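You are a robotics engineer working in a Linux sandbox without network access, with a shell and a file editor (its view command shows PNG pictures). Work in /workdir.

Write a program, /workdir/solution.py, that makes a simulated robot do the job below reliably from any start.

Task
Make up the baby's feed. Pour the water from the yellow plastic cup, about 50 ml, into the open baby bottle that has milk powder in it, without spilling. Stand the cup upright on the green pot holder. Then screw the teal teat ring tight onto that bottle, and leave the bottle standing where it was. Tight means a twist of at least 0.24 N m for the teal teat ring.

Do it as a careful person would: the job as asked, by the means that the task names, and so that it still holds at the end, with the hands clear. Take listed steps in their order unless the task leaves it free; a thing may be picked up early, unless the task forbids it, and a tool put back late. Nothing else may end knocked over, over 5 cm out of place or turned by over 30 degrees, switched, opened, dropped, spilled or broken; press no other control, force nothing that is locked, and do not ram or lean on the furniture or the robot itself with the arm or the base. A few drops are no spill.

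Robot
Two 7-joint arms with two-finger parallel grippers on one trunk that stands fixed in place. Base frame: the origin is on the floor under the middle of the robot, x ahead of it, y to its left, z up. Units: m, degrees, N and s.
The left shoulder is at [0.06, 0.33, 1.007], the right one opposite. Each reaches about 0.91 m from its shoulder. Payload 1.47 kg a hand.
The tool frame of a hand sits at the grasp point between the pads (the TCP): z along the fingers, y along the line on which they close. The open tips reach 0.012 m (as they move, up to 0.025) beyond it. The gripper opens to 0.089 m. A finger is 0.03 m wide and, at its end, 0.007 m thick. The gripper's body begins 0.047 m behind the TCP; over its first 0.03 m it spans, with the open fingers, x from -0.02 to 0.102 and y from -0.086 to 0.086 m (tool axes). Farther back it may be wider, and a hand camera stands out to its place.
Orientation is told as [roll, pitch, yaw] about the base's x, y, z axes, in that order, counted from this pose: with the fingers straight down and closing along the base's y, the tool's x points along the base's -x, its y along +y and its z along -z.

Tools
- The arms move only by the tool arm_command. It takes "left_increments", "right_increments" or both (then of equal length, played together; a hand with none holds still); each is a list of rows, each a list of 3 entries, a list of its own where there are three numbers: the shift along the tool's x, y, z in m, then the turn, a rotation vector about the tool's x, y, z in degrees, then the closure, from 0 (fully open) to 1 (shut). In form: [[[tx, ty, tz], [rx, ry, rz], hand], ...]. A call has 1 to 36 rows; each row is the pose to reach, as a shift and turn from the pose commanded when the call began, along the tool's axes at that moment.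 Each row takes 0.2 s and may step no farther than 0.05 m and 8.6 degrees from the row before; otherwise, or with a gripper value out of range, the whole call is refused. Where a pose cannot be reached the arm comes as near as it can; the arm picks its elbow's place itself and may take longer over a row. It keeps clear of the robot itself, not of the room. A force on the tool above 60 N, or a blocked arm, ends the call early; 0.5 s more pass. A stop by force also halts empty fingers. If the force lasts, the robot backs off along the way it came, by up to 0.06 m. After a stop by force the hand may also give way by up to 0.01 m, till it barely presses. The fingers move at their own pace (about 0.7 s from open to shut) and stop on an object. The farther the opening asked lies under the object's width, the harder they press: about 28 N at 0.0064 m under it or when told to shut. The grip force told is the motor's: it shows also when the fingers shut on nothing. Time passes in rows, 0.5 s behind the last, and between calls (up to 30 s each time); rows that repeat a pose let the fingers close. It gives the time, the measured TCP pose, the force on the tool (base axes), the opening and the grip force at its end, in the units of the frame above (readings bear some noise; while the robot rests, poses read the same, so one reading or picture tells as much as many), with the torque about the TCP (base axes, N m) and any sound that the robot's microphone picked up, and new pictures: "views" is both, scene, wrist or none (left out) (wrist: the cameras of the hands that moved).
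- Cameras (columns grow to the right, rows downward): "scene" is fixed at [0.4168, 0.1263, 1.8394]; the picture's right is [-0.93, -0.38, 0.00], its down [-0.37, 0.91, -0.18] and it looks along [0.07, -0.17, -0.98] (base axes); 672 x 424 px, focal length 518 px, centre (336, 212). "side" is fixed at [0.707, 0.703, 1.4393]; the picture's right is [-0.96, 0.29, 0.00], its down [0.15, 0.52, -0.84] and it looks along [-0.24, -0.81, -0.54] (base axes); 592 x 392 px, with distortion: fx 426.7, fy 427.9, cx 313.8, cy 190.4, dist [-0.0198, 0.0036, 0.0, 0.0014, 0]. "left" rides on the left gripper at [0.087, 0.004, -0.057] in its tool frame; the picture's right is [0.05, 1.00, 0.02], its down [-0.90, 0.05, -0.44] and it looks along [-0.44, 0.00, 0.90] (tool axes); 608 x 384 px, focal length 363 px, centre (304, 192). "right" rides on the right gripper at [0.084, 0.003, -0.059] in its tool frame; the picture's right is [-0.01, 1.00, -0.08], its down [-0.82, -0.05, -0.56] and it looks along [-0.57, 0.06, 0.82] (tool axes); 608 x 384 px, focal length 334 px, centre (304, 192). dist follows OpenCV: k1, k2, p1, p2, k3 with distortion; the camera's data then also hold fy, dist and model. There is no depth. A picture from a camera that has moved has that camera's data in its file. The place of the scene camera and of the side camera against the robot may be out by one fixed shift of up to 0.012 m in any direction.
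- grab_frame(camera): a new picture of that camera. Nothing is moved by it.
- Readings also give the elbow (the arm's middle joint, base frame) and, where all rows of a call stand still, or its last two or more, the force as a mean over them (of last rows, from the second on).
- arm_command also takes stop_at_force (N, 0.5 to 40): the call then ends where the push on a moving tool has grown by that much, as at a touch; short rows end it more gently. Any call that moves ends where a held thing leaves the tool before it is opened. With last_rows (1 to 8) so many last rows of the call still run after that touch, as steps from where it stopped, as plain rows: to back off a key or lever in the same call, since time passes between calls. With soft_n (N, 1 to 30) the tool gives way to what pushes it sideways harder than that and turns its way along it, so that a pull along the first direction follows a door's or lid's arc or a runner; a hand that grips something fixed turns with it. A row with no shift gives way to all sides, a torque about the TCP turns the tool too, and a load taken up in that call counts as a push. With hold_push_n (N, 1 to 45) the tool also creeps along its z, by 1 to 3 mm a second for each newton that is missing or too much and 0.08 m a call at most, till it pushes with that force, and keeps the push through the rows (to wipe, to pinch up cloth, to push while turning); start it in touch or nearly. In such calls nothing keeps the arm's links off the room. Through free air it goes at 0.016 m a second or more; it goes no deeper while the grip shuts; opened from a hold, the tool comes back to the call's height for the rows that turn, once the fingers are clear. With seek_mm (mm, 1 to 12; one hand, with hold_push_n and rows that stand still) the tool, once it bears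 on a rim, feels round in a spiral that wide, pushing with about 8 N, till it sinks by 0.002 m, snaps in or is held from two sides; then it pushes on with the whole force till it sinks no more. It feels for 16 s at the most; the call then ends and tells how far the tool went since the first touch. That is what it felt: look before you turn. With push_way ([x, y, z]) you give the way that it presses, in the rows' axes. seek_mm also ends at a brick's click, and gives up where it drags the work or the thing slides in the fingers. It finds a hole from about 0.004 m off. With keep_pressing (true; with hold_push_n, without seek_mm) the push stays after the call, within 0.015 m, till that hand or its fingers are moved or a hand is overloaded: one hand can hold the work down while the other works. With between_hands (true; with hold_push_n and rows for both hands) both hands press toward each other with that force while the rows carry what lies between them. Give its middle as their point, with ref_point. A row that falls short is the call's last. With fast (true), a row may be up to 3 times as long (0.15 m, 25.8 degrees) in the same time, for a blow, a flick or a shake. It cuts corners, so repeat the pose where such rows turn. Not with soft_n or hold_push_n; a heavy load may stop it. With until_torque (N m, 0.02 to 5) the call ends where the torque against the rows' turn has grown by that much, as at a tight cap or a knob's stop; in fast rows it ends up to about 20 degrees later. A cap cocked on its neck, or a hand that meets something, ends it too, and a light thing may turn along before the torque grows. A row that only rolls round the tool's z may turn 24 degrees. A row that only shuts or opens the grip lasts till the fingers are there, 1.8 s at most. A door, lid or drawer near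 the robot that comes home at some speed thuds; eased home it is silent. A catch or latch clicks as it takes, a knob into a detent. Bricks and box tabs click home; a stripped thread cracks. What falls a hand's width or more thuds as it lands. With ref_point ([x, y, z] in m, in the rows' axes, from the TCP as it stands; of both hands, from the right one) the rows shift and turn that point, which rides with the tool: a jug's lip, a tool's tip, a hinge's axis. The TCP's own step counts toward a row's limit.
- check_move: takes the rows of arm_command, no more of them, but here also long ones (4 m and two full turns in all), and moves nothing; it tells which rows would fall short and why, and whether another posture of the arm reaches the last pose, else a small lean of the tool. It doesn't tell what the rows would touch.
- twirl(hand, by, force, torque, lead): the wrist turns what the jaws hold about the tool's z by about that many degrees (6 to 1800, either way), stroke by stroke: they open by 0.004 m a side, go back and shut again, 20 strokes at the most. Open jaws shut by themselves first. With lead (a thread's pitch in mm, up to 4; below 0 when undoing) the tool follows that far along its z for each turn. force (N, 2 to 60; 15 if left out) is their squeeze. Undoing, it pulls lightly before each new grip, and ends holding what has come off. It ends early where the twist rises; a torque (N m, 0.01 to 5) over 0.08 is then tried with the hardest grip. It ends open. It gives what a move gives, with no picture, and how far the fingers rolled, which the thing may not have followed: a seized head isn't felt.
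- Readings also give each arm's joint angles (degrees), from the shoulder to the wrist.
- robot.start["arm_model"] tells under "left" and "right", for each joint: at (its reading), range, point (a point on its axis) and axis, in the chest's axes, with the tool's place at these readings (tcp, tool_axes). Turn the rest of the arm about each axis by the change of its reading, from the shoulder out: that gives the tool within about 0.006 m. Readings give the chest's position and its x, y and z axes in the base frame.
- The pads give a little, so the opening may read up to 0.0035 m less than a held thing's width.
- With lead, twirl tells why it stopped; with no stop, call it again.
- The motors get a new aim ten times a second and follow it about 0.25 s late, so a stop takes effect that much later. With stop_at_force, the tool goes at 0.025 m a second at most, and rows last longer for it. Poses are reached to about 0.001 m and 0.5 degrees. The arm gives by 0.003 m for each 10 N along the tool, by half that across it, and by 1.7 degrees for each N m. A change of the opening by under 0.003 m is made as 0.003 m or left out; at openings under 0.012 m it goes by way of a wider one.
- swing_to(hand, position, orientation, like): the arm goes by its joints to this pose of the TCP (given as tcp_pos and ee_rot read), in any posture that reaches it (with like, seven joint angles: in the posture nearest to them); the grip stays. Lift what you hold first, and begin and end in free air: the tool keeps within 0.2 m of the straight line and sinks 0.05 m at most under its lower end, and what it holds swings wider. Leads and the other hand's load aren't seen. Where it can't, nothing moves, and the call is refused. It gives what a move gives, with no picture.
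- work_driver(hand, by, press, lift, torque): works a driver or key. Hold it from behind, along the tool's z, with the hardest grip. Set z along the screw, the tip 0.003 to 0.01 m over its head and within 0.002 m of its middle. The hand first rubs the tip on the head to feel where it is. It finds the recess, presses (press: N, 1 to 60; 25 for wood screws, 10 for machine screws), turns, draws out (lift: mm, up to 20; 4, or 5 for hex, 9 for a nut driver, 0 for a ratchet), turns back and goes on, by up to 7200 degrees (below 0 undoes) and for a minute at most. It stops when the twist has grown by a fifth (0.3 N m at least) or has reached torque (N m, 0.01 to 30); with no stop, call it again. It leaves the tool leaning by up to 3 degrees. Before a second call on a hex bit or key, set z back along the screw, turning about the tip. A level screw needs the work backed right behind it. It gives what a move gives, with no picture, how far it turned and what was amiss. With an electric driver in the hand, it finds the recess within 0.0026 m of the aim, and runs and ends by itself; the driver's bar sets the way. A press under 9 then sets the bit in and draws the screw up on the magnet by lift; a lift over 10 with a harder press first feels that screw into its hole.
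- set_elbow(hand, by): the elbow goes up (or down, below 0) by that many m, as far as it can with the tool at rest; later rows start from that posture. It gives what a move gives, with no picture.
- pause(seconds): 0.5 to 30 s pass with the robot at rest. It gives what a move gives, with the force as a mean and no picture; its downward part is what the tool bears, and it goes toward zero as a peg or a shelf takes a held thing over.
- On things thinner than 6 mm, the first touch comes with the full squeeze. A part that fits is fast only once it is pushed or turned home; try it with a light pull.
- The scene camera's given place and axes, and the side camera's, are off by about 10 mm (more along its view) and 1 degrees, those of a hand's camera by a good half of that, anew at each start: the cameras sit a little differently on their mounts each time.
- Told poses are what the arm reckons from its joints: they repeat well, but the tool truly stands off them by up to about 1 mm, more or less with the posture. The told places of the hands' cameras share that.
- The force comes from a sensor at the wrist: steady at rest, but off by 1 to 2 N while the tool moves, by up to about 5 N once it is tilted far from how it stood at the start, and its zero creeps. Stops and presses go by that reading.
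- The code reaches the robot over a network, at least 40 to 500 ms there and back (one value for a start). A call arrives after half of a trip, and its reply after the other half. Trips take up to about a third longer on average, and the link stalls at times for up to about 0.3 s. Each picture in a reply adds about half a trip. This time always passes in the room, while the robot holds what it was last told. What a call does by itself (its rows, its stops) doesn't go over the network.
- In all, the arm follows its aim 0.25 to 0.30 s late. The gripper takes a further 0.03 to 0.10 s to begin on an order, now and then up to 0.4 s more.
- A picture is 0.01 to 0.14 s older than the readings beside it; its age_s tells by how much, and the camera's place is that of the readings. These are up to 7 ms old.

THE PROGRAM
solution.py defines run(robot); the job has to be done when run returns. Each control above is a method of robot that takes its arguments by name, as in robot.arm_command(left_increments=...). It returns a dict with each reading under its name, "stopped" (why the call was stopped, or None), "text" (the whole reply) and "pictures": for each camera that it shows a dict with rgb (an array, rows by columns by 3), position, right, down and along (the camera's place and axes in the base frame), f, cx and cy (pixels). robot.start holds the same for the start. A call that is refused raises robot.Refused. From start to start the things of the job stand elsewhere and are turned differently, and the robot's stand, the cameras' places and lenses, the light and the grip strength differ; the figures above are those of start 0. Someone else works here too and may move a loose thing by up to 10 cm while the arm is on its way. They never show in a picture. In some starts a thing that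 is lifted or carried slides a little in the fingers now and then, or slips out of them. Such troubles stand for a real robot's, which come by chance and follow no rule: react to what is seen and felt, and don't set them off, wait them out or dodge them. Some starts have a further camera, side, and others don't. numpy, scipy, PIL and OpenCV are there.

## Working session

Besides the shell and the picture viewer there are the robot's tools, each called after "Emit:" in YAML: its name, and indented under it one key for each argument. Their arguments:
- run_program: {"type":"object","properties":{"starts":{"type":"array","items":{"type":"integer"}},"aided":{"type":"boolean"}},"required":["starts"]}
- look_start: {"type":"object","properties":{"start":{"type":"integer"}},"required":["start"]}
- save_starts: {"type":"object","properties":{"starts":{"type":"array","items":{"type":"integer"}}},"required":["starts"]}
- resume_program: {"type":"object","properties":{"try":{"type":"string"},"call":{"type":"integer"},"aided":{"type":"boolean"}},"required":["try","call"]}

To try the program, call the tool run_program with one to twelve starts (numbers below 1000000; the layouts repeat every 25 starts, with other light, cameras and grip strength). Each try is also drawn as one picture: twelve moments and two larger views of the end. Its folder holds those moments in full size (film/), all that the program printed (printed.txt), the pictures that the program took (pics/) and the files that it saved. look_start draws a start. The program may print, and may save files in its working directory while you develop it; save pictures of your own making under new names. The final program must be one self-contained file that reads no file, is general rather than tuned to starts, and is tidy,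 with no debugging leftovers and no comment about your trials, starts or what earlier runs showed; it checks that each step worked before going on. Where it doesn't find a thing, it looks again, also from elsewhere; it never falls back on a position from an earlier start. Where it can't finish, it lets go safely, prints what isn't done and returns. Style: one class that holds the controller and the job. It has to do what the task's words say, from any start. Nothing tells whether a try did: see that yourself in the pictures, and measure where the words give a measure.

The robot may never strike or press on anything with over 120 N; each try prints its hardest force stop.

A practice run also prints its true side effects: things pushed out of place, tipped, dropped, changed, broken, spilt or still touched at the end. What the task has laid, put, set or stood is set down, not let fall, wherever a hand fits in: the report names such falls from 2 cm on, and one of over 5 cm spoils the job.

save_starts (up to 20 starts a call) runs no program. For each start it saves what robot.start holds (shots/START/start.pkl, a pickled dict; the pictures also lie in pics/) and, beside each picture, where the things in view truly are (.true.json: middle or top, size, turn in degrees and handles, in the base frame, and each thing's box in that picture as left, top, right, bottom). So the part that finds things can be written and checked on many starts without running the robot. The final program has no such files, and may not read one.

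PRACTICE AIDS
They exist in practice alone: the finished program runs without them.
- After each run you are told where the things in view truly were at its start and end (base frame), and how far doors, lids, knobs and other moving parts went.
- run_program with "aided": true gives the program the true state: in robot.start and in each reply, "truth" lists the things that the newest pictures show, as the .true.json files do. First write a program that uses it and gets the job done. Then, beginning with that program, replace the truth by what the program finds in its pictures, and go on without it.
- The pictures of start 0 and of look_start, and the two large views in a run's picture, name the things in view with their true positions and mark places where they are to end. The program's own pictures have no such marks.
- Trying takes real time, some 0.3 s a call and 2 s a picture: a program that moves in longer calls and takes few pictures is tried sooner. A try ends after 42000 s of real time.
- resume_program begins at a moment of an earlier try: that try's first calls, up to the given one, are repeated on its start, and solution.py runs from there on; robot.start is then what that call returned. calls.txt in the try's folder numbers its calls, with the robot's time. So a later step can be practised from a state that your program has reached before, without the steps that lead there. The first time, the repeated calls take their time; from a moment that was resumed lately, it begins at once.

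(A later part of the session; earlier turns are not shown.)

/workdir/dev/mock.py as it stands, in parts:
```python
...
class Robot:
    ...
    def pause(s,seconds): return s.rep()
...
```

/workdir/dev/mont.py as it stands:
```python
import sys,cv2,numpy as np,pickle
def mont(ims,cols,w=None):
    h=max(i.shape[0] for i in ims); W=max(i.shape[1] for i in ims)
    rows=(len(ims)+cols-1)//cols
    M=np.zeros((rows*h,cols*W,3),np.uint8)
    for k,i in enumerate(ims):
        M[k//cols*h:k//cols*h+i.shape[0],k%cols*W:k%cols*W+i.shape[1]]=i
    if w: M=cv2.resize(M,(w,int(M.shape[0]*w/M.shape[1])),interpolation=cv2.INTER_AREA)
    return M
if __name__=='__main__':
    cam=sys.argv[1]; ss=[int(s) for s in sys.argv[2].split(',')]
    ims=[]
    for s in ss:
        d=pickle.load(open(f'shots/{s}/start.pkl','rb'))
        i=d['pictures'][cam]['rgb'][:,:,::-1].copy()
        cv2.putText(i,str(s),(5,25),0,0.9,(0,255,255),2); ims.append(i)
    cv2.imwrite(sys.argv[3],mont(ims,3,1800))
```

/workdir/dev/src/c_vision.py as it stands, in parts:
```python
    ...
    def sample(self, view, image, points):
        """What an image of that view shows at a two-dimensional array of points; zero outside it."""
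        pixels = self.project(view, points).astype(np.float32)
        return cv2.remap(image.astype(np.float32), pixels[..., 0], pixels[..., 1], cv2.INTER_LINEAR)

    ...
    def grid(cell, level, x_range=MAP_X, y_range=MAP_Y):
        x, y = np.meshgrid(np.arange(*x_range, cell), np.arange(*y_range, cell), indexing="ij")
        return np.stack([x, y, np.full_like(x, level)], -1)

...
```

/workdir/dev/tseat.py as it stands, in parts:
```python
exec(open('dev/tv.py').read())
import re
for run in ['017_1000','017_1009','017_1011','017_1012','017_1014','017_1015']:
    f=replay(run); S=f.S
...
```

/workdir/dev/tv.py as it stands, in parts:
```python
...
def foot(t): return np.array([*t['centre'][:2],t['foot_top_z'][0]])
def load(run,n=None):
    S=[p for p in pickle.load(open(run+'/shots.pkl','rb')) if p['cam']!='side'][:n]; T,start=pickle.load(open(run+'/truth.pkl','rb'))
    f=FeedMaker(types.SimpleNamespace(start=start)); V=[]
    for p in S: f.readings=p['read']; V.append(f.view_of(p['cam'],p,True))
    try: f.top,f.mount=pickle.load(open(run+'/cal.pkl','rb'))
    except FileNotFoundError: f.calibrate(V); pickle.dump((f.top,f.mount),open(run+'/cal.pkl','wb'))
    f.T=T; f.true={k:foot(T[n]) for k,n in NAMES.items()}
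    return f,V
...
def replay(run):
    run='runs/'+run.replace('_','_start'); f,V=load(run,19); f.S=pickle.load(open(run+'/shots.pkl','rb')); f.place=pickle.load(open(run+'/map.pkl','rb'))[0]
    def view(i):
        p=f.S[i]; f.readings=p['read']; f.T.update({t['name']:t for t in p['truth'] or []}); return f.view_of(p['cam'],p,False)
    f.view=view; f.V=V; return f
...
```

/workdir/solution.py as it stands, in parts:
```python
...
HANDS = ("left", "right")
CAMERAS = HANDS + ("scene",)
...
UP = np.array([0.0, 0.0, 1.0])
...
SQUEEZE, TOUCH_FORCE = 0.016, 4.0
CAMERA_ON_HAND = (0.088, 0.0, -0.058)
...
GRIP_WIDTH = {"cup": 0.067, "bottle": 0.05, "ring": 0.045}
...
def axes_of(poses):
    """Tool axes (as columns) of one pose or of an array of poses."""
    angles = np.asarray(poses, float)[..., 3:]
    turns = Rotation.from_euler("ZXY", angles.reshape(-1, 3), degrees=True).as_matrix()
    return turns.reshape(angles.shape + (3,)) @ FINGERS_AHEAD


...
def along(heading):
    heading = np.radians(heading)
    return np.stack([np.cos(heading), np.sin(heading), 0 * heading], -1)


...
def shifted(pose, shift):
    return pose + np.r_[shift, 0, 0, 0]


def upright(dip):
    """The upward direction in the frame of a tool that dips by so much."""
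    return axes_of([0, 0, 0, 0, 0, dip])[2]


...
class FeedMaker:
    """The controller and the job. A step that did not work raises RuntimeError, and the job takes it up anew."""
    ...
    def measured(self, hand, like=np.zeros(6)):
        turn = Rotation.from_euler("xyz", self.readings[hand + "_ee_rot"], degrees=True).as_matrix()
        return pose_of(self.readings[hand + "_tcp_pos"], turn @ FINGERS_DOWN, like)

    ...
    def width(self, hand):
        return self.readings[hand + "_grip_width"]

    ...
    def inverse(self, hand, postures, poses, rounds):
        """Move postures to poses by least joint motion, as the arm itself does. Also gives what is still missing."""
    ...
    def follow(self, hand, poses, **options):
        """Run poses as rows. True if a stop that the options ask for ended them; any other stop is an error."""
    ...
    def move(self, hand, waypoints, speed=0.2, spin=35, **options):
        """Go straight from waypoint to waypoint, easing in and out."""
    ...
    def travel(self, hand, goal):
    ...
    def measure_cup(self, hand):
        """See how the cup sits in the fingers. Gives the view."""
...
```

```bash
cd /workdir; sed -n '/screw call/,/#   screw/p' runs/017_start1000/raw.txt | cut -c1-125 | awk 'NR<14 || NR>48' ; for s in 1009 1011 1014 1015; do echo; sed -n '/screw call/,/#   screw/p' runs/017_start$s/raw.txt | cut -c1-125 | tail -9; done
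```

```text
# screw call 120 pic 40
121 248.2 arm_c r [0.6189, -0.0298, 0.9669] [0.3, -1.7, -178.0] [-0.1, 0.2, 0.2] [-0.03, -0.03, 0.01] 0.0562 0.1 [20 36 11 66
122 250.4 arm_c r [0.6212, -0.0313, 0.9663] [0.1, 0.1, -143.2] [-0.2, 0.2, -0.2] [-0.03, -0.04, 0.01] 0.0562 0.0 [ 17  35  16
123 251.6 pause r [0.6212, -0.0312, 0.9663] [0.1, 0.1, -143.2] [-0.1, -0.1, -0.3] [0.02, -0.03, 0.01] 0.0562 0.0 [ 17  35  16
124 252.8 arm_c r [0.6203, -0.03, 0.9668] [-0.1, 0.1, -143.1] [-1.7, 1.9, 0.7] [0.04, 0.08, 0.02] 0.0441 27.6 [17 35 17 69 -9
125 256.4 arm_c r [0.621, -0.031, 0.9663] [-0.1, 0.0, 146.8] [-2.5, 0.1, 2.4] [0.01, -0.01, 0.05] 0.0441 27.8 [24 34  5 69 -2
126 257.6 arm_c r [0.621, -0.0307, 0.9649] [-0.1, -0.1, 146.8] [0.0, 0.1, -0.1] [-0.02, -0.01, 0.01] 0.0566 0.0 [24 34  5 69 
127 261.2 arm_c r [0.6208, -0.0308, 0.9658] [0.0, 0.1, -143.1] [0.3, 0.3, 0.0] [-0.04, 0.03, 0.01] 0.0566 0.1 [17 35 16 69 -9
128 262.5 pause r [0.6208, -0.0308, 0.966] [0.1, 0.1, -143.1] [-0.1, 0.2, -0.4] [-0.03, -0.02, 0.01] 0.0566 0.1 [17 35 16 69 
129 263.9 arm_c r [0.6203, -0.0299, 0.9662] [-0.1, 0.1, -143.1] [-2.1, 2.2, 0.6] [0.02, -0.01, 0.02] 0.0452 27.8 [17 35 16 69
130 267.5 arm_c r [0.6205, -0.0312, 0.9657] [-0.2, 0.0, 147.0] [-1.9, 0.9, 2.6] [-0.01, 0.02, 0.04] 0.0452 28.1 [25 34  4 70 
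131 268.7 arm_c r [0.6216, -0.0305, 0.9648] [-0.2, 0.0, 147.0] [-0.1, -0.2, -0.1] [0.02, -0.02, 0.0] 0.0566 0.1 [25 34  4 69 
132 272.3 arm_c r [0.6212, -0.0307, 0.9653] [0.1, 0.3, -143.1] [-0.4, -0.3, -0.4] [0.04, -0.07, 0.0] 0.0566 0.2 [17 34 15 70 
168 350.1 pause r [0.6213, -0.0308, 0.9606] [0.0, 0.3, -143.2] [-0.2, 0.3, 0.1] [-0.04, -0.05, 0.0] 0.0566 0.1 [17 35 16 70 -
169 351.3 arm_c r [0.6206, -0.03, 0.961] [-0.2, 0.3, -143.2] [-1.9, 2.1, 1.0] [0.0, 0.03, 0.0] 0.0445 28.0 [17 35 16 70 -9 75
170 354.9 arm_c r [0.6206, -0.031, 0.9608] [-0.3, 0.2, 147.2] [-1.1, 0.7, -0.2] [-0.1, -0.06, 0.02] 0.0445 27.8 [25 34  4 71 
171 356.1 arm_c r [0.6215, -0.0306, 0.9604] [-0.3, 0.2, 147.2] [-0.2, 0.6, -0.1] [-0.09, -0.05, 0.0] 0.0566 0.2 [25 34  4 70 
172 359.7 arm_c r [0.6213, -0.0305, 0.9601] [-0.1, 0.4, -142.9] [-0.3, 0.3, 0.3] [-0.05, -0.06, 0.0] 0.0566 0.0 [17 34 15 70 
173 360.9 pause r [0.6212, -0.0305, 0.9601] [-0.1, 0.4, -142.9] [-0.2, 0.2, 0.2] [-0.03, -0.04, 0.0] 0.0566 0.0 [17 34 15 70 
174 362.1 arm_c r [0.6206, -0.0297, 0.9604] [-0.2, 0.4, -142.9] [-1.5, 2.0, 1.3] [0.01, 0.04, 0.01] 0.0456 27.7 [17 34 15 70 
175 365.7 arm_c r [0.6205, -0.0313, 0.9601] [-0.3, 0.3, 147.3] [-0.9, 0.0, -0.3] [-0.03, -0.08, 0.13] 0.0456 27.5 [25 33  3 7
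176 366.9 arm_c r [0.6214, -0.0307, 0.9599] [-0.3, 0.3, 146.8] [-0.1, 0.0, 0.0] [-0.01, -0.03, 0.0] 0.0566 0.0 [25 34  3 70 -
177 370.6 arm_c r [0.6214, -0.0307, 0.9607] [0.2, 0.2, -142.9] [-0.6, 0.0, 0.1] [0.0, -0.09, 0.01] 0.0566 0.0 [18 34 14 70 -8
178 371.9 pause r [0.6214, -0.0306, 0.9606] [0.1, 0.2, -143.0] [-0.6, 0.0, 0.1] [-0.01, -0.11, 0.0] 0.0566 0.1 [18 35 14 70 -
179 373.1 arm_c r [0.6207, -0.0296, 0.961] [0.0, 0.2, -142.9] [-1.9, 2.0, 1.1] [0.02, 0.04, 0.03] 0.0452 27.7 [18 35 15 70 -8
180 374.6 arm_c r [0.6211, -0.0306, 0.9607] [-0.2, 0.2, -154.3] [-1.0, 1.9, 0.4] [0.0, -0.03, -0.25] 0.0452 27.6 [19 34 13 70
181 375.9 arm_c r [0.621, -0.0304, 0.9607] [-0.1, 0.2, -156.2] [-0.2, 0.0, 0.0] [0.0, -0.06, 0.37] 0.0452 28.0 [19 34 12 70 -
182 377.1 pause r [0.621, -0.0304, 0.9607] [-0.2, 0.2, -156.2] [-0.3, 0.0, 0.0] [-0.04, -0.04, 0.37] 0.0452 28.0 [19 34 12 70
183 378.3 arm_c r [0.621, -0.0305, 0.9606] [-0.1, 0.2, -159.2] [-0.1, -0.3, 0.0] [-0.04, -0.06, 0.39] 0.0452 27.4 [20 34 12 7
184 379.5 pause r [0.621, -0.0305, 0.9607] [-0.1, 0.2, -159.2] [-0.5, -0.6, 0.1] [-0.01, -0.07, 0.4] 0.0452 27.9 [20 34 12 70
185 380.8 arm_c r [0.621, -0.0306, 0.9606] [-0.1, 0.2, -161.9] [-0.6, -0.4, 0.3] [-0.03, -0.11, 0.44] 0.0452 27.7 [20 34 11 7
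186 382.0 pause r [0.621, -0.0306, 0.9606] [-0.1, 0.2, -161.9] [-0.1, -0.3, -0.1] [-0.05, -0.04, 0.43] 0.0452 28.0 [20 34 11 
#   screw [-0.05, -0.04, 0.43] None

198 373.6 arm_c r [0.5187, -0.0918, 0.9622] [-0.2, -0.1, 127.7] [2.4, 0.7, 1.3] [0.04, -0.01, 0.0] 0.0456 27.8 [ 26   9   1 1
199 375.0 arm_c r [0.519, -0.0917, 0.9621] [-0.3, -0.1, 117.4] [1.5, 1.6, 1.3] [-0.05, -0.01, -0.23] 0.0456 27.9 [ 26   9   0
200 376.0 arm_c r [0.5185, -0.0917, 0.9621] [-0.2, -0.1, 115.6] [0.3, -0.5, 0.9] [0.03, 0.03, 0.35] 0.0456 28.1 [ 26   9   0 
201 377.1 pause r [0.5185, -0.0917, 0.9621] [-0.2, -0.1, 115.6] [-0.1, -0.4, 0.8] [0.02, 0.05, 0.34] 0.0456 27.4 [ 26   9   0
202 378.1 arm_c r [0.5183, -0.0917, 0.9621] [-0.2, -0.1, 112.8] [-0.2, -0.6, 0.3] [0.04, 0.02, 0.39] 0.0456 27.9 [ 26   9   0
203 379.2 pause r [0.5183, -0.0917, 0.9621] [-0.2, -0.1, 112.8] [-0.2, -0.6, 0.4] [0.02, 0.03, 0.39] 0.0456 27.7 [ 26   9   0
204 380.2 arm_c r [0.5182, -0.0917, 0.9621] [-0.2, -0.1, 109.7] [-0.3, -0.3, 0.6] [-0.04, -0.03, 0.44] 0.0456 27.9 [ 27   9  
205 381.3 pause r [0.5182, -0.0917, 0.9621] [-0.2, -0.1, 109.6] [0.0, -0.1, 0.5] [-0.05, -0.01, 0.41] 0.0456 28.3 [ 27   8   
#   screw [-0.05, -0.01, 0.41] None

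165 319.9 arm_c r [0.5734, -0.1578, 0.9442] [-0.3, 0.0, -128.3] [0.0, -0.7, 0.1] [0.06, -0.04, 0.01] 0.0444 27.8 [  7  15  12
166 321.4 arm_c r [0.5733, -0.1576, 0.9441] [-0.3, 0.0, -140.5] [-0.2, 0.5, 0.2] [0.05, -0.05, -0.22] 0.0444 27.6 [  8  15  1
167 322.5 arm_c r [0.5733, -0.1579, 0.9441] [-0.3, 0.0, -142.5] [-0.1, -0.9, -0.1] [0.04, -0.02, 0.35] 0.0444 27.7 [  8  15  
168 323.6 pause r [0.5733, -0.158, 0.9441] [-0.3, -0.1, -142.5] [-0.6, -1.3, 0.3] [0.02, 0.01, 0.33] 0.0444 27.9 [  8  15  10
169 324.6 arm_c r [0.5732, -0.1579, 0.9441] [-0.3, -0.1, -145.3] [-0.8, -1.3, 0.6] [0.03, 0.01, 0.39] 0.0444 27.5 [  9  15  1
170 325.7 pause r [0.5732, -0.158, 0.9441] [-0.3, -0.1, -145.4] [-0.6, -0.9, 0.1] [0.05, -0.07, 0.39] 0.0444 27.8 [  9  15  1
171 326.7 arm_c r [0.5732, -0.1579, 0.944] [-0.3, -0.1, -148.2] [-0.7, -1.2, 0.3] [0.11, -0.06, 0.42] 0.0444 28.1 [  9  15  1
172 327.8 pause r [0.5732, -0.158, 0.944] [-0.3, -0.1, -148.2] [-0.7, -1.0, 0.2] [0.06, 0.0, 0.42] 0.0444 27.7 [  9  15  10 1
#   screw [0.06, 0.0, 0.42] None

198 396.3 arm_c l [0.3987, 0.195, 0.9549] [-0.3, -0.1, -127.7] [0.1, -0.7, 0.0] [0.02, -0.03, 0.33] 0.0452 28.4 [ 27 -19  -5 
199 397.3 pause l [0.3987, 0.195, 0.9549] [-0.2, -0.1, -127.8] [0.3, -0.9, 0.0] [0.02, -0.04, 0.33] 0.0452 27.7 [ 27 -19  -5 
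200 398.3 arm_c l [0.3988, 0.1949, 0.9549] [-0.2, -0.1, -130.6] [0.5, -0.8, 0.0] [0.02, 0.0, 0.37] 0.0452 27.8 [ 27 -19  -5 1
201 399.4 pause l [0.3988, 0.1949, 0.9549] [-0.2, -0.1, -130.7] [0.3, -0.8, 0.1] [0.0, -0.03, 0.39] 0.0452 27.9 [ 27 -19  -5 
202 400.4 arm_c l [0.399, 0.1948, 0.9549] [-0.2, -0.2, -133.7] [0.1, -0.9, 0.2] [0.03, -0.01, 0.43] 0.0452 28.1 [ 27 -19  -5 
203 401.4 pause l [0.399, 0.1947, 0.9549] [-0.2, -0.2, -133.7] [0.3, -0.9, 0.1] [0.04, -0.02, 0.37] 0.0452 28.4 [ 27 -19  -5 
204 402.5 arm_c l [0.3988, 0.1951, 0.9549] [-0.1, -0.2, -136.8] [0.4, -1.8, 0.3] [0.03, -0.01, 0.44] 0.0452 27.5 [ 28 -19  -6
205 403.5 pause l [0.399, 0.1949, 0.9549] [-0.2, -0.2, -136.8] [0.7, -1.7, 0.2] [0.02, 0.0, 0.41] 0.0452 28.1 [ 28 -19  -6 13
#   screw [0.02, 0.0, 0.41] None

357 742.7 arm_c r [0.4652, -0.1899, 0.9539] [-0.1, 0.2, -152.2] [-0.7, -0.8, 0.2] [0.15, -0.12, 0.01] 0.0564 0.1 [ 12  -7   6
358 744.0 pause r [0.4653, -0.1899, 0.9539] [-0.1, 0.2, -152.2] [-0.7, -0.9, 0.2] [0.16, -0.12, 0.01] 0.0564 0.1 [ 12  -7   6
359 745.1 arm_c r [0.4651, -0.1894, 0.9542] [-0.2, 0.2, -152.2] [-1.7, 1.0, 0.9] [0.19, -0.09, 0.03] 0.045 28.3 [ 12  -7   6 
360 746.5 arm_c r [0.465, -0.1897, 0.9542] [-0.3, 0.2, -161.0] [-0.9, 0.5, 0.1] [0.11, -0.1, -0.33] 0.045 28.3 [ 12  -7   6 1
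361 747.7 arm_c r [0.465, -0.1897, 0.9541] [-0.2, 0.2, -162.7] [-0.5, -0.8, 0.7] [0.08, -0.06, 0.39] 0.045 28.1 [ 12  -7   6 
362 749.0 pause r [0.465, -0.1898, 0.9541] [-0.2, 0.2, -162.8] [-0.7, -0.7, 0.6] [0.08, -0.06, 0.39] 0.045 27.8 [ 12  -7   6 
363 750.2 arm_c r [0.465, -0.1899, 0.9541] [-0.2, 0.2, -165.8] [-0.6, -1.3, 0.5] [0.14, -0.09, 0.44] 0.045 28.0 [ 12  -7   6 
364 751.5 pause r [0.465, -0.1899, 0.9541] [-0.2, 0.2, -165.8] [-0.5, -1.3, 0.6] [0.14, -0.07, 0.44] 0.045 28.0 [ 12  -7   6 
#   screw [0.14, -0.07, 0.44] None
```

```bash
cd /workdir && ls runs | grep -E '^01[34]' | tr '\n' ' '; ls runs/014_start25 runs/014_start25/pics | head -40; for d in runs/014_*; do echo $d; head -5 $d/printed.txt | cut -c1-200; done; tail -60 runs/014_start25/solution.py | cut -c1-220
```

```text
014_start0 014_start100 014_start125 014_start150 014_start175 014_start200 014_start225 014_start25 014_start250 014_start275 014_start50 014_start75 runs/014_start25:
calls.txt
film
film.png
pics
printed.txt
shots.pkl
solution.py

runs/014_start25/pics:
000_left.json
000_left.png
000_right.json
000_right.png
000_scene.json
000_scene.png
000_side.json
000_side.png
005_scene.json
005_scene.png
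010_left.json
010_left.png
014_left.json
014_left.png
018_left.json
018_left.png
022_left.json
022_left.png
026_left.json
026_left.png
runs/014_start0
(0, 6, 5, 2) [-5.5 -0.2 10.3] [-0.1  0.5  1. ]
runs/014_start100
(0, 10, 5, 5) [-5.3  1.  10.7] [-1.6 -0.1  0.4]
runs/014_start125
(0, 6, 5, 12) [-5.5 -0.  10.8] [ 0.6 -0.1  0.4]
runs/014_start150
(3, 6, 5, 3) [-2.1  0.   9.1] [ 8.9 -0.3 -1.8]
runs/014_start175
(0, 6, 12, 3) [-5.3  0.1 10.3] [-1.5  0.4  0.4]
runs/014_start200
(0, 13, 5, 3) [-5.1 -0.5 10.5] [ 0.3  0.2 -0.2]
runs/014_start225
(0, 6, 5, 1) [-5.9  0.5 10.1] [-0.6 -0.1  1.5]
runs/014_start25
(0, 10, 5, 2) [-6.   0.2 11.3] [-0.5  1.2  0.6]
runs/014_start250
(0, -2, 5, 3) [-6.3 -0.6 11. ] [ 0.   0.  -0.6]
runs/014_start275
(5, 8, 4, 3) [-5.2  1.  10.5] [-0.3 -0.7  0.4]
runs/014_start50
(0, 2, 5, 2) [-5.9  0.4 10.7] [ 0.1 -0.7  0.4]
runs/014_start75
(0, 6, 5, 5) [-4.7  0.4 10.7] [-1.4 -1.  -0.2]
            while n<min(36,len(poses)) and Rot.from_matrix(R0.T@poses[n][1]).magnitude()<2.0: n+=1
            rep=s.note(s.r.arm_command(**{h+'_increments':s.rows(h,poses[:n])},**kw)); s.cmd[h]=poses[n-1]; poses=poses[n:]
            if rep['stopped']: print('STOP',rep['stopped']); s.cmd[h]=s.meas(h); break
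        return rep
    def go(s,h,p,R=None,step=0.03,turn=7,**kw):
        a=s.pose(h); R=a[1] if R is None else R
        return s.follow(h,s.line(a,(np.array(p,float),R),step,turn),**kw)
    def swing(s,h,p,R,like=None):
        s.cmd[h]=(np.array(p,float),R)
        kw={} if like is None else {'like':list(map(float,like))}
        return s.note(s.r.swing_to(hand=h,position=list(map(float,p)),orientation=Rot.from_matrix(R@DOWN).as_euler('xyz',degrees=True).tolist(),**kw))
    def grip(s,h,c,n=1):
        s.cl[h]=c
        return s.note(s.r.arm_command(**{h+'_increments':[[[0,0,0],[0,0,0],c]]*n}))
    def shot(s,cam,tag=''):
        rep=s.r.grab_frame(camera=cam); s.note(rep); p=dict(rep['pictures'][cam]); p['cam']=cam; p['tag']=tag
        p['truth']=rep.get('truth'); p['read']={k:v for k,v in s.last.items() if k not in('pictures','truth','text','arm_model')}
        s.shots.append(p); return rep
    def show(s,h,tag=''):
        L=s.last; print(tag,L['time_s'],*[L[h+k] for k in('_tcp_pos','_ee_rot','_joint angles','_force','_ft_torque','_grip_width','_grasp_force')])
    def save(s): pickle.dump(s.shots,open('shots.pkl','wb'))

    def foot(s,n): t=s.T[n]; return np.array([*t['centre'][:2],t['foot_top_z'][0]])
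    def tr(s,*names): print('   ',[(n,[v for k,v in s.T[n].items() if k not in('box','name','size')]) for n in names])
    def extra(s,rep): print({k:v for k,v in rep.items() if not k.startswith(('left_','right_','chest','text','truth','pictures'))})
    def near(s,h,p,R,seed):
        k=Kin(s.r.start,h); rng=np.random.default_rng(0); seed=np.radians(seed)
        q,e=k.ik(seed+rng.normal(0,.4,(60,7)),np.array(p),R,40); q=q[e<1e-3]; q=q[np.argmin(np.linalg.norm(q-seed,axis=1))]
        q0=np.radians(s.last[h+'_joint angles']); n=int(np.ceil(np.abs(q-q0).max()/1.5))
        for i in range(1,n+1):
            qi=q0+(q-q0)*i/n; pp,RR,_,_=k.fk(qi)
            s.swing(h,*((pp[0],RR[0]) if i<n else (p,R)),np.degrees(qi)); print('  want',np.degrees(qi).round(1).tolist()); s.show(h)
Z=np.array([0,0,1.])
KEYS= [24275, 24135, 23974, 23632, 25366, 24702, 24726, 25446, 24458, 25533, 24141, 24439]
PAR=[(0,6,5,2),(0,10,5,2),(0,2,5,2),(0,6,5,5),(0,10,5,5),(0,6,5,12),(3,6,5,3),(0,6,12,3),(0,13,5,3),(0,6,5,1),(0,-2,5,3),(5,8,4,3)]
def run(robot):
    b=B(robot); import os,re
    key=int(abs(robot.start['left_tcp_pos'][2])*1e4+abs(robot.start['right_tcp_pos'][2])*1e4)
    lat,back,up,rate=PAR[KEYS.index(key)]
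    bo,cu=[b.foot(n) for n in('baby bottle','plastic cup')]
    h='left'; R=aim(-47,25); fw=aim(-47,0)[:,2]
    g=cu+Z*0.06-fw*0.007
    b.swing('right',[0.27,-0.58,1.27],aim(-50,75),[-50,-30,0,97,0,97,0])
    b.swing(h,g-R[:,2]*0.06+Z*0.12,R,[47,0,0,110,0,30,0])
    b.go(h,g-R[:,2]*0.06); b.shot('scene')
    if np.linalg.norm(b.foot('plastic cup')-cu)>0.003: print('moved',b.foot('plastic cup')-cu); return
    b.go(h,g,step=0.015); b.grip(h,1-0.060/0.0887)
    b.go(h,g+Z*0.12); b.shot(h); p,Rm=b.meas(h); c=np.array(b.T['plastic cup']['centre']); inh=Rm.T@(c-p)
    R=aim(-40,25); d=np.cross(Z,aim(-40,0)[:,2]); lip=R@inh+d*0.0365+Z*0.05; bo=b.foot('baby bottle')
    def at(t):
        Q=about(np.cross(Z,d),t); L=bo+Z*(0.092+np.interp(t,[0,55,68],[0.12,0.016,up/1e3]))-d*np.interp(t,[0,55],[0.02,back/1e3])+np.cross(Z,d)*lat/1e3
        return L-Q@lip,Q@R
    b.go(h,*at(0)); b.follow(h,[at(t) for t in np.linspace(3,60,20)]); b.shot(h)
    p,Rm=b.meas(h); slid=Rm.T@(np.array(b.T['plastic cup']['centre'])-p)-inh
    b.follow(h,[at(t) for t in np.arange(60,76,rate*0.2)]); b.shot(h)
    b.follow(h,[at(t) for t in np.arange(76,92,rate*0.2)]+[at(t) for t in np.arange(92,106,1)]); b.shot(h)
    b.follow(h,[at(t) for t in np.linspace(100,0,18)])
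    b.go(h,bo+Z*0.2-fw*0.07); b.shot(h,(lat,back,up,rate))
    print((lat,back,up,rate),(inh*1000).round(1),(slid*1000).round(1))
    b.save()
```

```bash
cd /workdir && python - <<'E'
import sys,pickle,cv2,glob; sys.path.insert(0,'dev')
from mont import mont
ims=[]
for s in range(0,300,25):
    S=pickle.load(open(f'runs/014_start{s}/shots.pkl','rb')); p=S[-1]
    im=p['rgb'][:,:,::-1].copy(); cv2.putText(im,str(p['tag']),(5,25),0,0.9,(255,0,255),2); ims.append(im)
cv2.imwrite('dev/m1.png',mont(ims,3,1800))
E
```

```text
(no output)
```

View /workdir/dev/m1.png

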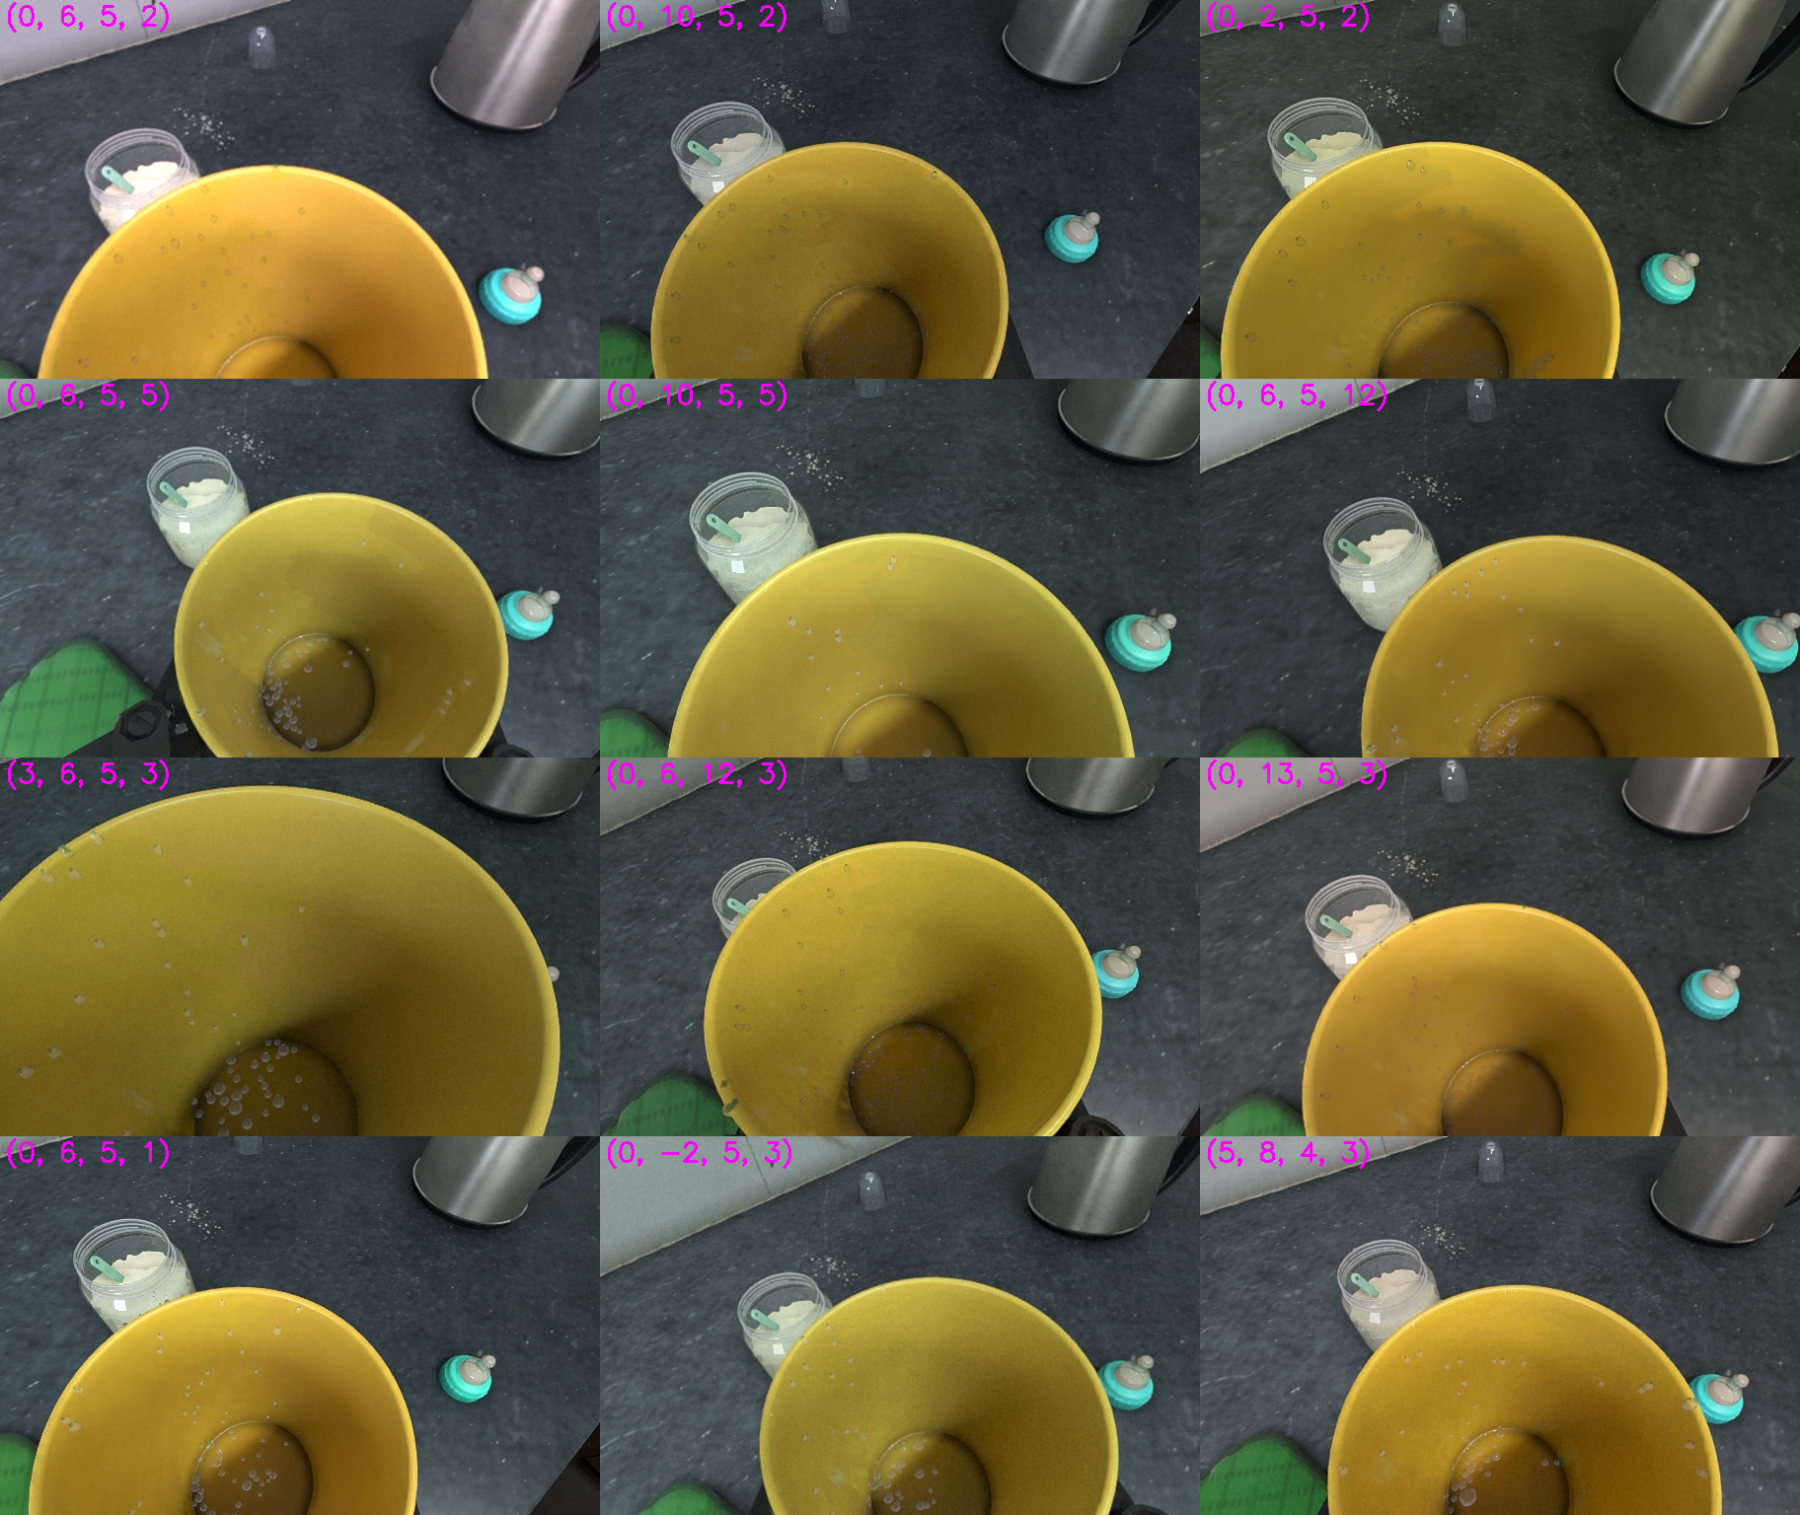

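```bash
cd /workdir && cat > dev/t1.py <<'E'
exec(open('dev/tv.py').read())
ims=[]
for run,B in(('017_1012',(.469,-.15)),('017_1015',(.461,-.191))):
    f=replay(run); idx=[i for i,p in enumerate(f.S) if 'sweep' in p['tag']]
    g=f.grid(.0006,f.top,(B[0]-.13,B[0]+.13),(B[1]-.13,B[1]+.13))
    for part in(idx[:18],idx[-18:]):
        c=[]
        for i in part:
            v=f.view(i); c.append((f.sample(v,v['clear'],g).mean()/np.linalg.norm(v['origin']-g[200,200]),i,v))
        for _,i,v in sorted(c,key=lambda x:-x[0])[:4]:
            im=np.clip(f.sample(v,f.S[i]['rgb'],g)*1.4,0,255).astype(np.uint8)[:,:,::-1].copy(); cv2.putText(im,str(i),(5,25),0,.8,(255,0,255),2); ims.append(im)
cv2.imwrite('dev/m1.png',mont(ims,4,1600))
E
python dev/t1.py 2>&1 | grep -v -i warn | tail -3
```

```text
(no output)
```

View /workdir/dev/m1.png

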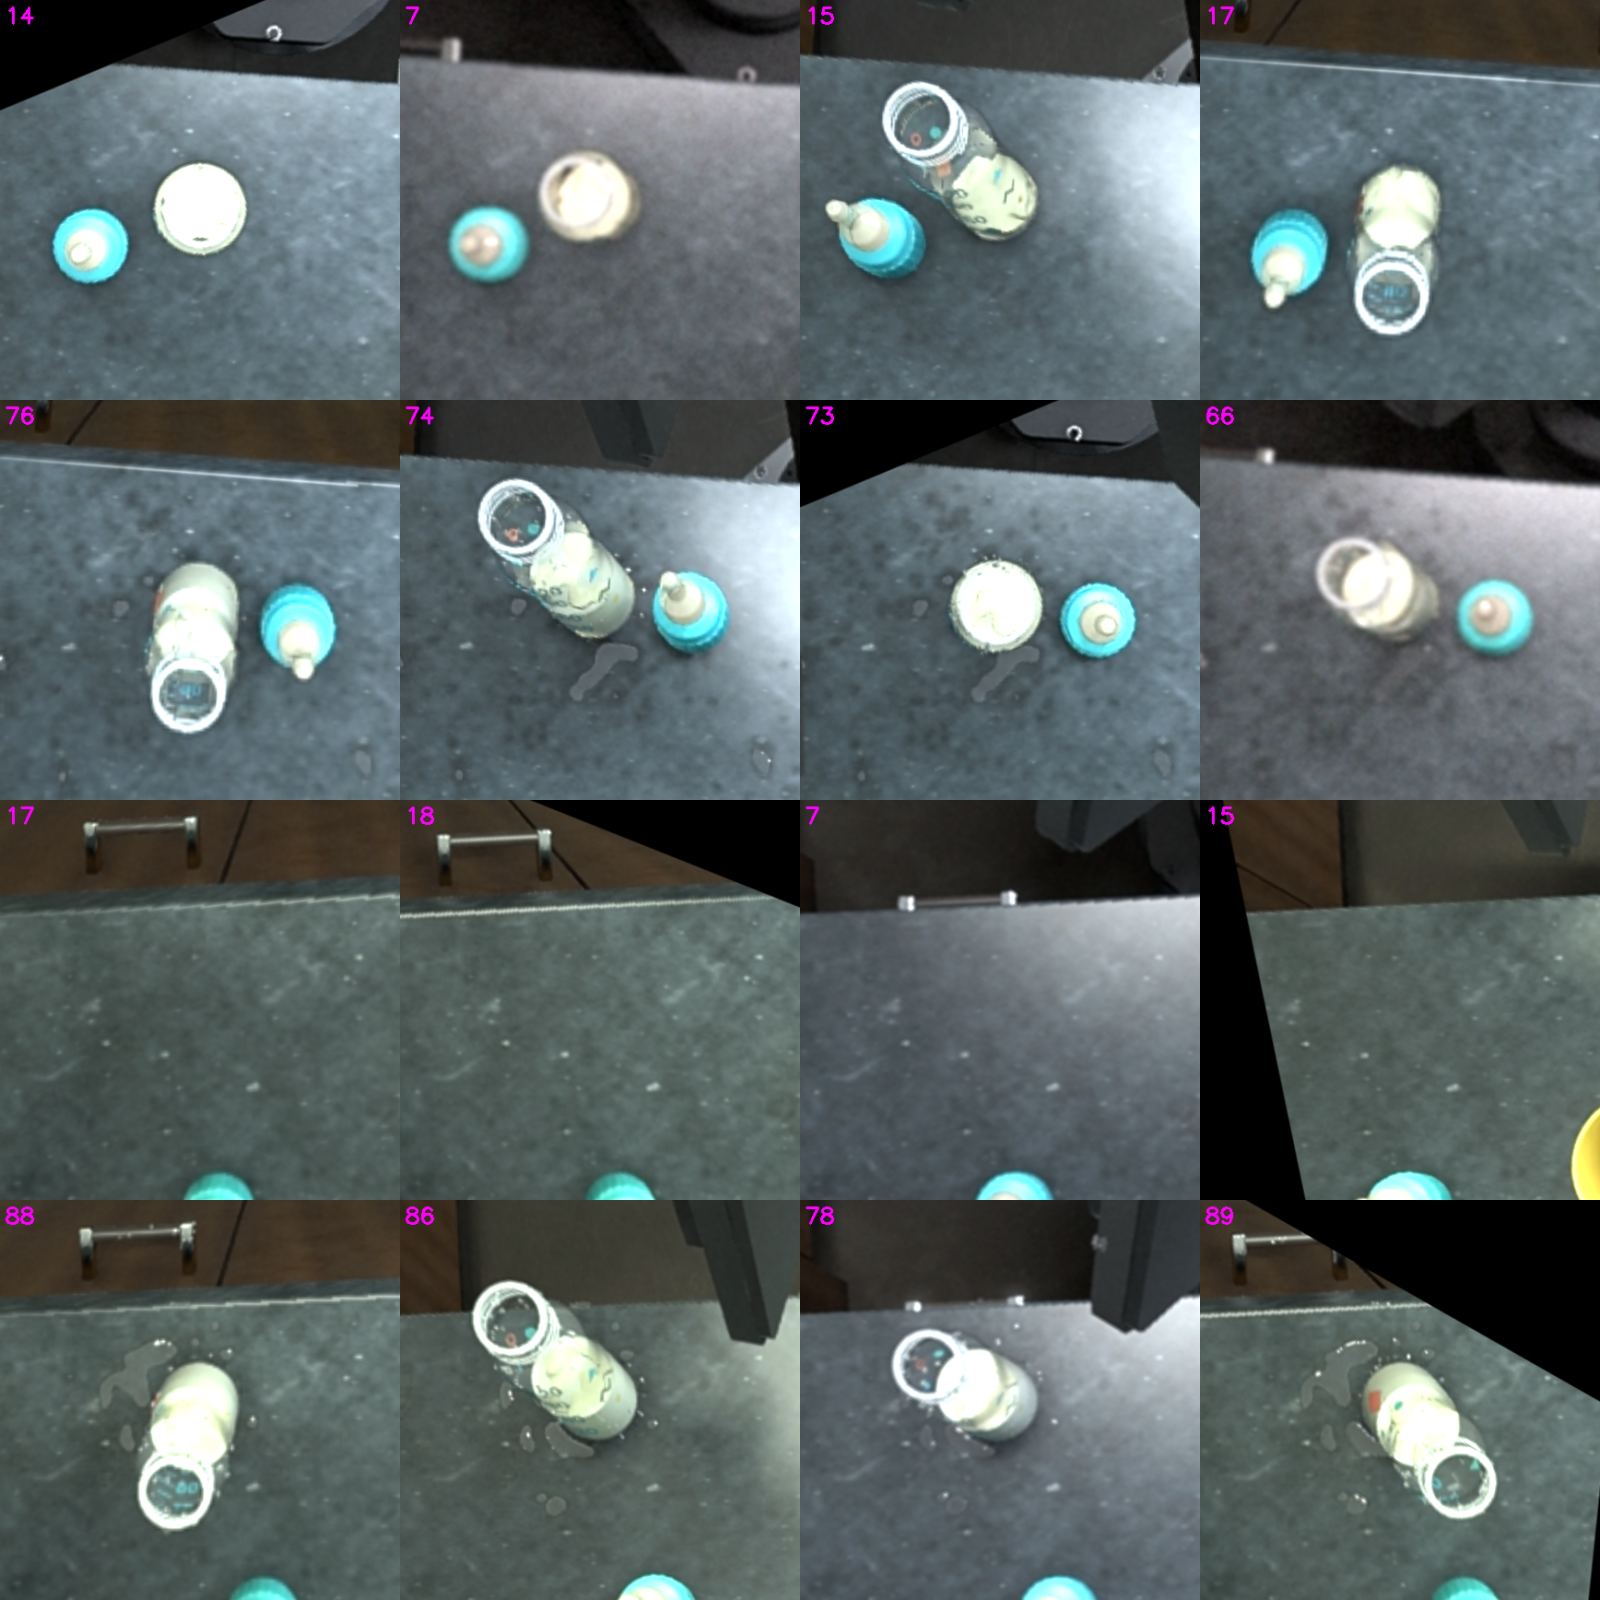

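```bash
cd /workdir && cat > dev/exp_pour.py <<'E'

import pickle, warnings, os
warnings.simplefilter('ignore')
np.set_printoptions(precision=1, suppress=True, linewidth=250)
def run(robot):
    d='/workdir/runs/017_start1012/'
    Q=eval(open('/workdir/dev/queue.txt').read()); par=Q[0]
    try: open('/workdir/dev/queue.txt','w').write(repr(Q[1:]))
    except Exception as e: print(e)
    start=pickle.load(open(d+'truth.pkl','rb'))[1]
    f=FeedMaker(SimpleNamespace(start=start)); f.robot=robot; f.readings=robot.start
    f.aim={h:f.measured(h) for h in HANDS}
    f.top,f.mount=pickle.load(open(d+'cal.pkl','rb')); f.place,f.distances,f.from_edge=pickle.load(open(d+'map.pkl','rb')); f.distances=f.distances.astype(np.float32)
    f.place['bottle'][:2]=.4698,-.1488
    h='left'; f.opening[h]=GRIP_WIDTH['cup']-SQUEEZE; f.casts={c:[np.zeros(3)] for c in CAMERAS}
    L=f.held[h]=SimpleNamespace(name='cup',foot=np.array([-.0497,-.0005,.0347]),dip=26.2); opt=(10.5,1,.075)
    back,over,rate,peek=par; B=f.place['bottle']
    def watch(far,slope,hd):
        eye=B+.07*UP-far*axes_of([0,0,0,hd,0,slope])[:,2]; P=np.r_[eye,hd,0,slope-28]; P[:3]-=axes_of(P)@CAMERA_ON_HAND; return P
    W=watch(.27,50,75)
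    f.travel('right',f.inverse('right',np.radians([-10,10,0,100,60,60,-60]),shifted(W,.1*UP),40)[0][0]); f.move('right',[W])
    ims=[robot.grab_frame(camera='right')['pictures']['right']['rgb']]
    def pose(t):
        lip=L.foot+.1*upright(L.dip)+[0,.0365,0]
        o=np.interp(t,(0,40,56,66,80),(.083,.035,.015,over/1e3+.003,over/1e3)); b=np.interp(t,(0,40,56),(.06,.02,back/1e3))
        P=np.r_[B+(.092+o)*UP+b*along(opt[0]+90),opt[0],t,L.dip]; return shifted(P,-axes_of(P)@lip)
    f.follow(h,[pose(t) for t in np.linspace(0,56,30)]); f.measure_cup(h)
    T=np.r_[np.arange(56,62,.6),np.arange(62,92,rate*.2),np.arange(92,110,1.2)]
    for k,part in enumerate(np.split(T,np.searchsorted(T,peek))):
        f.follow(h,[pose(t) for t in part])
        if k<len(peek): ims.append(robot.grab_frame(camera='right')['pictures']['right']['rgb'])
    f.readings=robot.pause(seconds=2); w=f.width(h)
    f.follow(h,[pose(t) for t in np.linspace(110,0,30)])
    ims.append(robot.grab_frame(camera='right')['pictures']['right']['rgb'])
    a=L.foot.copy(); f.measure_cup(h); print(par,'slid',(L.foot-a)*1e3,w)
    pickle.dump((par,ims),open('ims.pkl','wb'))
E
cat dev/src/*.py dev/exp_pour.py > solution.py; echo "[(7,8,3,(66,70,73,76,79,82,86)),(7,8,3,()),(3,4,1,())]" > dev/queue.txt; chmod 666 dev/queue.txt
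```

```text
(no output)
```

Emit:
resume_program:
  try: "017_start1012"
  call: 53

```text
start 1012: the program ran to its end; ended at 148 s after 25 calls; force stops 0; side effects: child cup is still touched; picture: runs/019_start1012/film.png
truly, at the start (base frame, m): plastic cup middle [0.582, 0.034, 0.891], turned -40.0 degrees; baby bottle middle [0.471, -0.149, 0.887], turned 51.0 degrees; pot holder middle [0.645, 0.228, 0.847], turned 10.0 degrees; teal teat ring middle [0.498, -0.219, 0.868], turned -52.0 degrees
truly, at the end (base frame, m): plastic cup middle [0.455, -0.053, 0.974], turned -41.0 degrees; baby bottle middle [0.471, -0.149, 0.887], turned 51.0 degrees; pot holder middle [0.645, 0.228, 0.847], turned 10.0 degrees; teal teat ring middle [0.498, -0.219, 0.868], turned -52.0 degrees; kettle switch middle [0.631, -0.491, 1.03], turned to 0.0 degrees (shut 0.0, open 12.0); milk powder jar middle [0.704, 0.011, 0.888], turned -54.0 degrees; measuring scoop middle [0.723, 0.02, 0.882], turned -145.0 degrees; jar lid middle [0.729, -0.114, 0.848], turned -94.0 degrees; kettle lid middle [0.731, -0.454, 1.026], turned to -0.0 degrees (shut 0.0, open 80.0); electric kettle middle [0.706, -0.463, 0.938], turned -160.0 degrees
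truly, parts that move: kettle switch turns from 0 (shut) to 12 (open) degrees: 0 at the start, 0 to 0 on the way, 0 at the end; sink light switch turns from -7 (shut) to 7 (open) degrees: -7 at the start, -7 to -7 on the way, -7 at the end; left socket switch turns from -7 (shut) to 7 (open) degrees: -7 at the start, -7 to -7 on the way, -7 at the end; right socket switch turns from -7 (shut) to 7 (open) degrees: -7 at the start, -7 to -7 on the way, -7 at the end; kettle lid turns from 0 (shut) to 80 (open) degrees: -0 at the start, -0 to -0 on the way, -0 at the end
(7, 8, 3, (66, 70, 73, 76, 79, 82, 86)) slid [ 7.1  0.3 -3. ] 0.068
```

```bash
cd /workdir && cat dev/queue.txt; python - <<'E'
import sys,pickle,cv2,glob; sys.path.insert(0,'dev')
from mont import mont
par,ims=pickle.load(open('runs/019_start1012/ims.pkl','rb'))
cv2.imwrite('dev/m1.png',mont([cv2.resize(i[40:300,170:440,::-1],None,fx=2,fy=2,interpolation=cv2.INTER_CUBIC) for i in ims],3,1620))
E
```

```text
[(7, 8, 3, ()), (3, 4, 1, ())]
```

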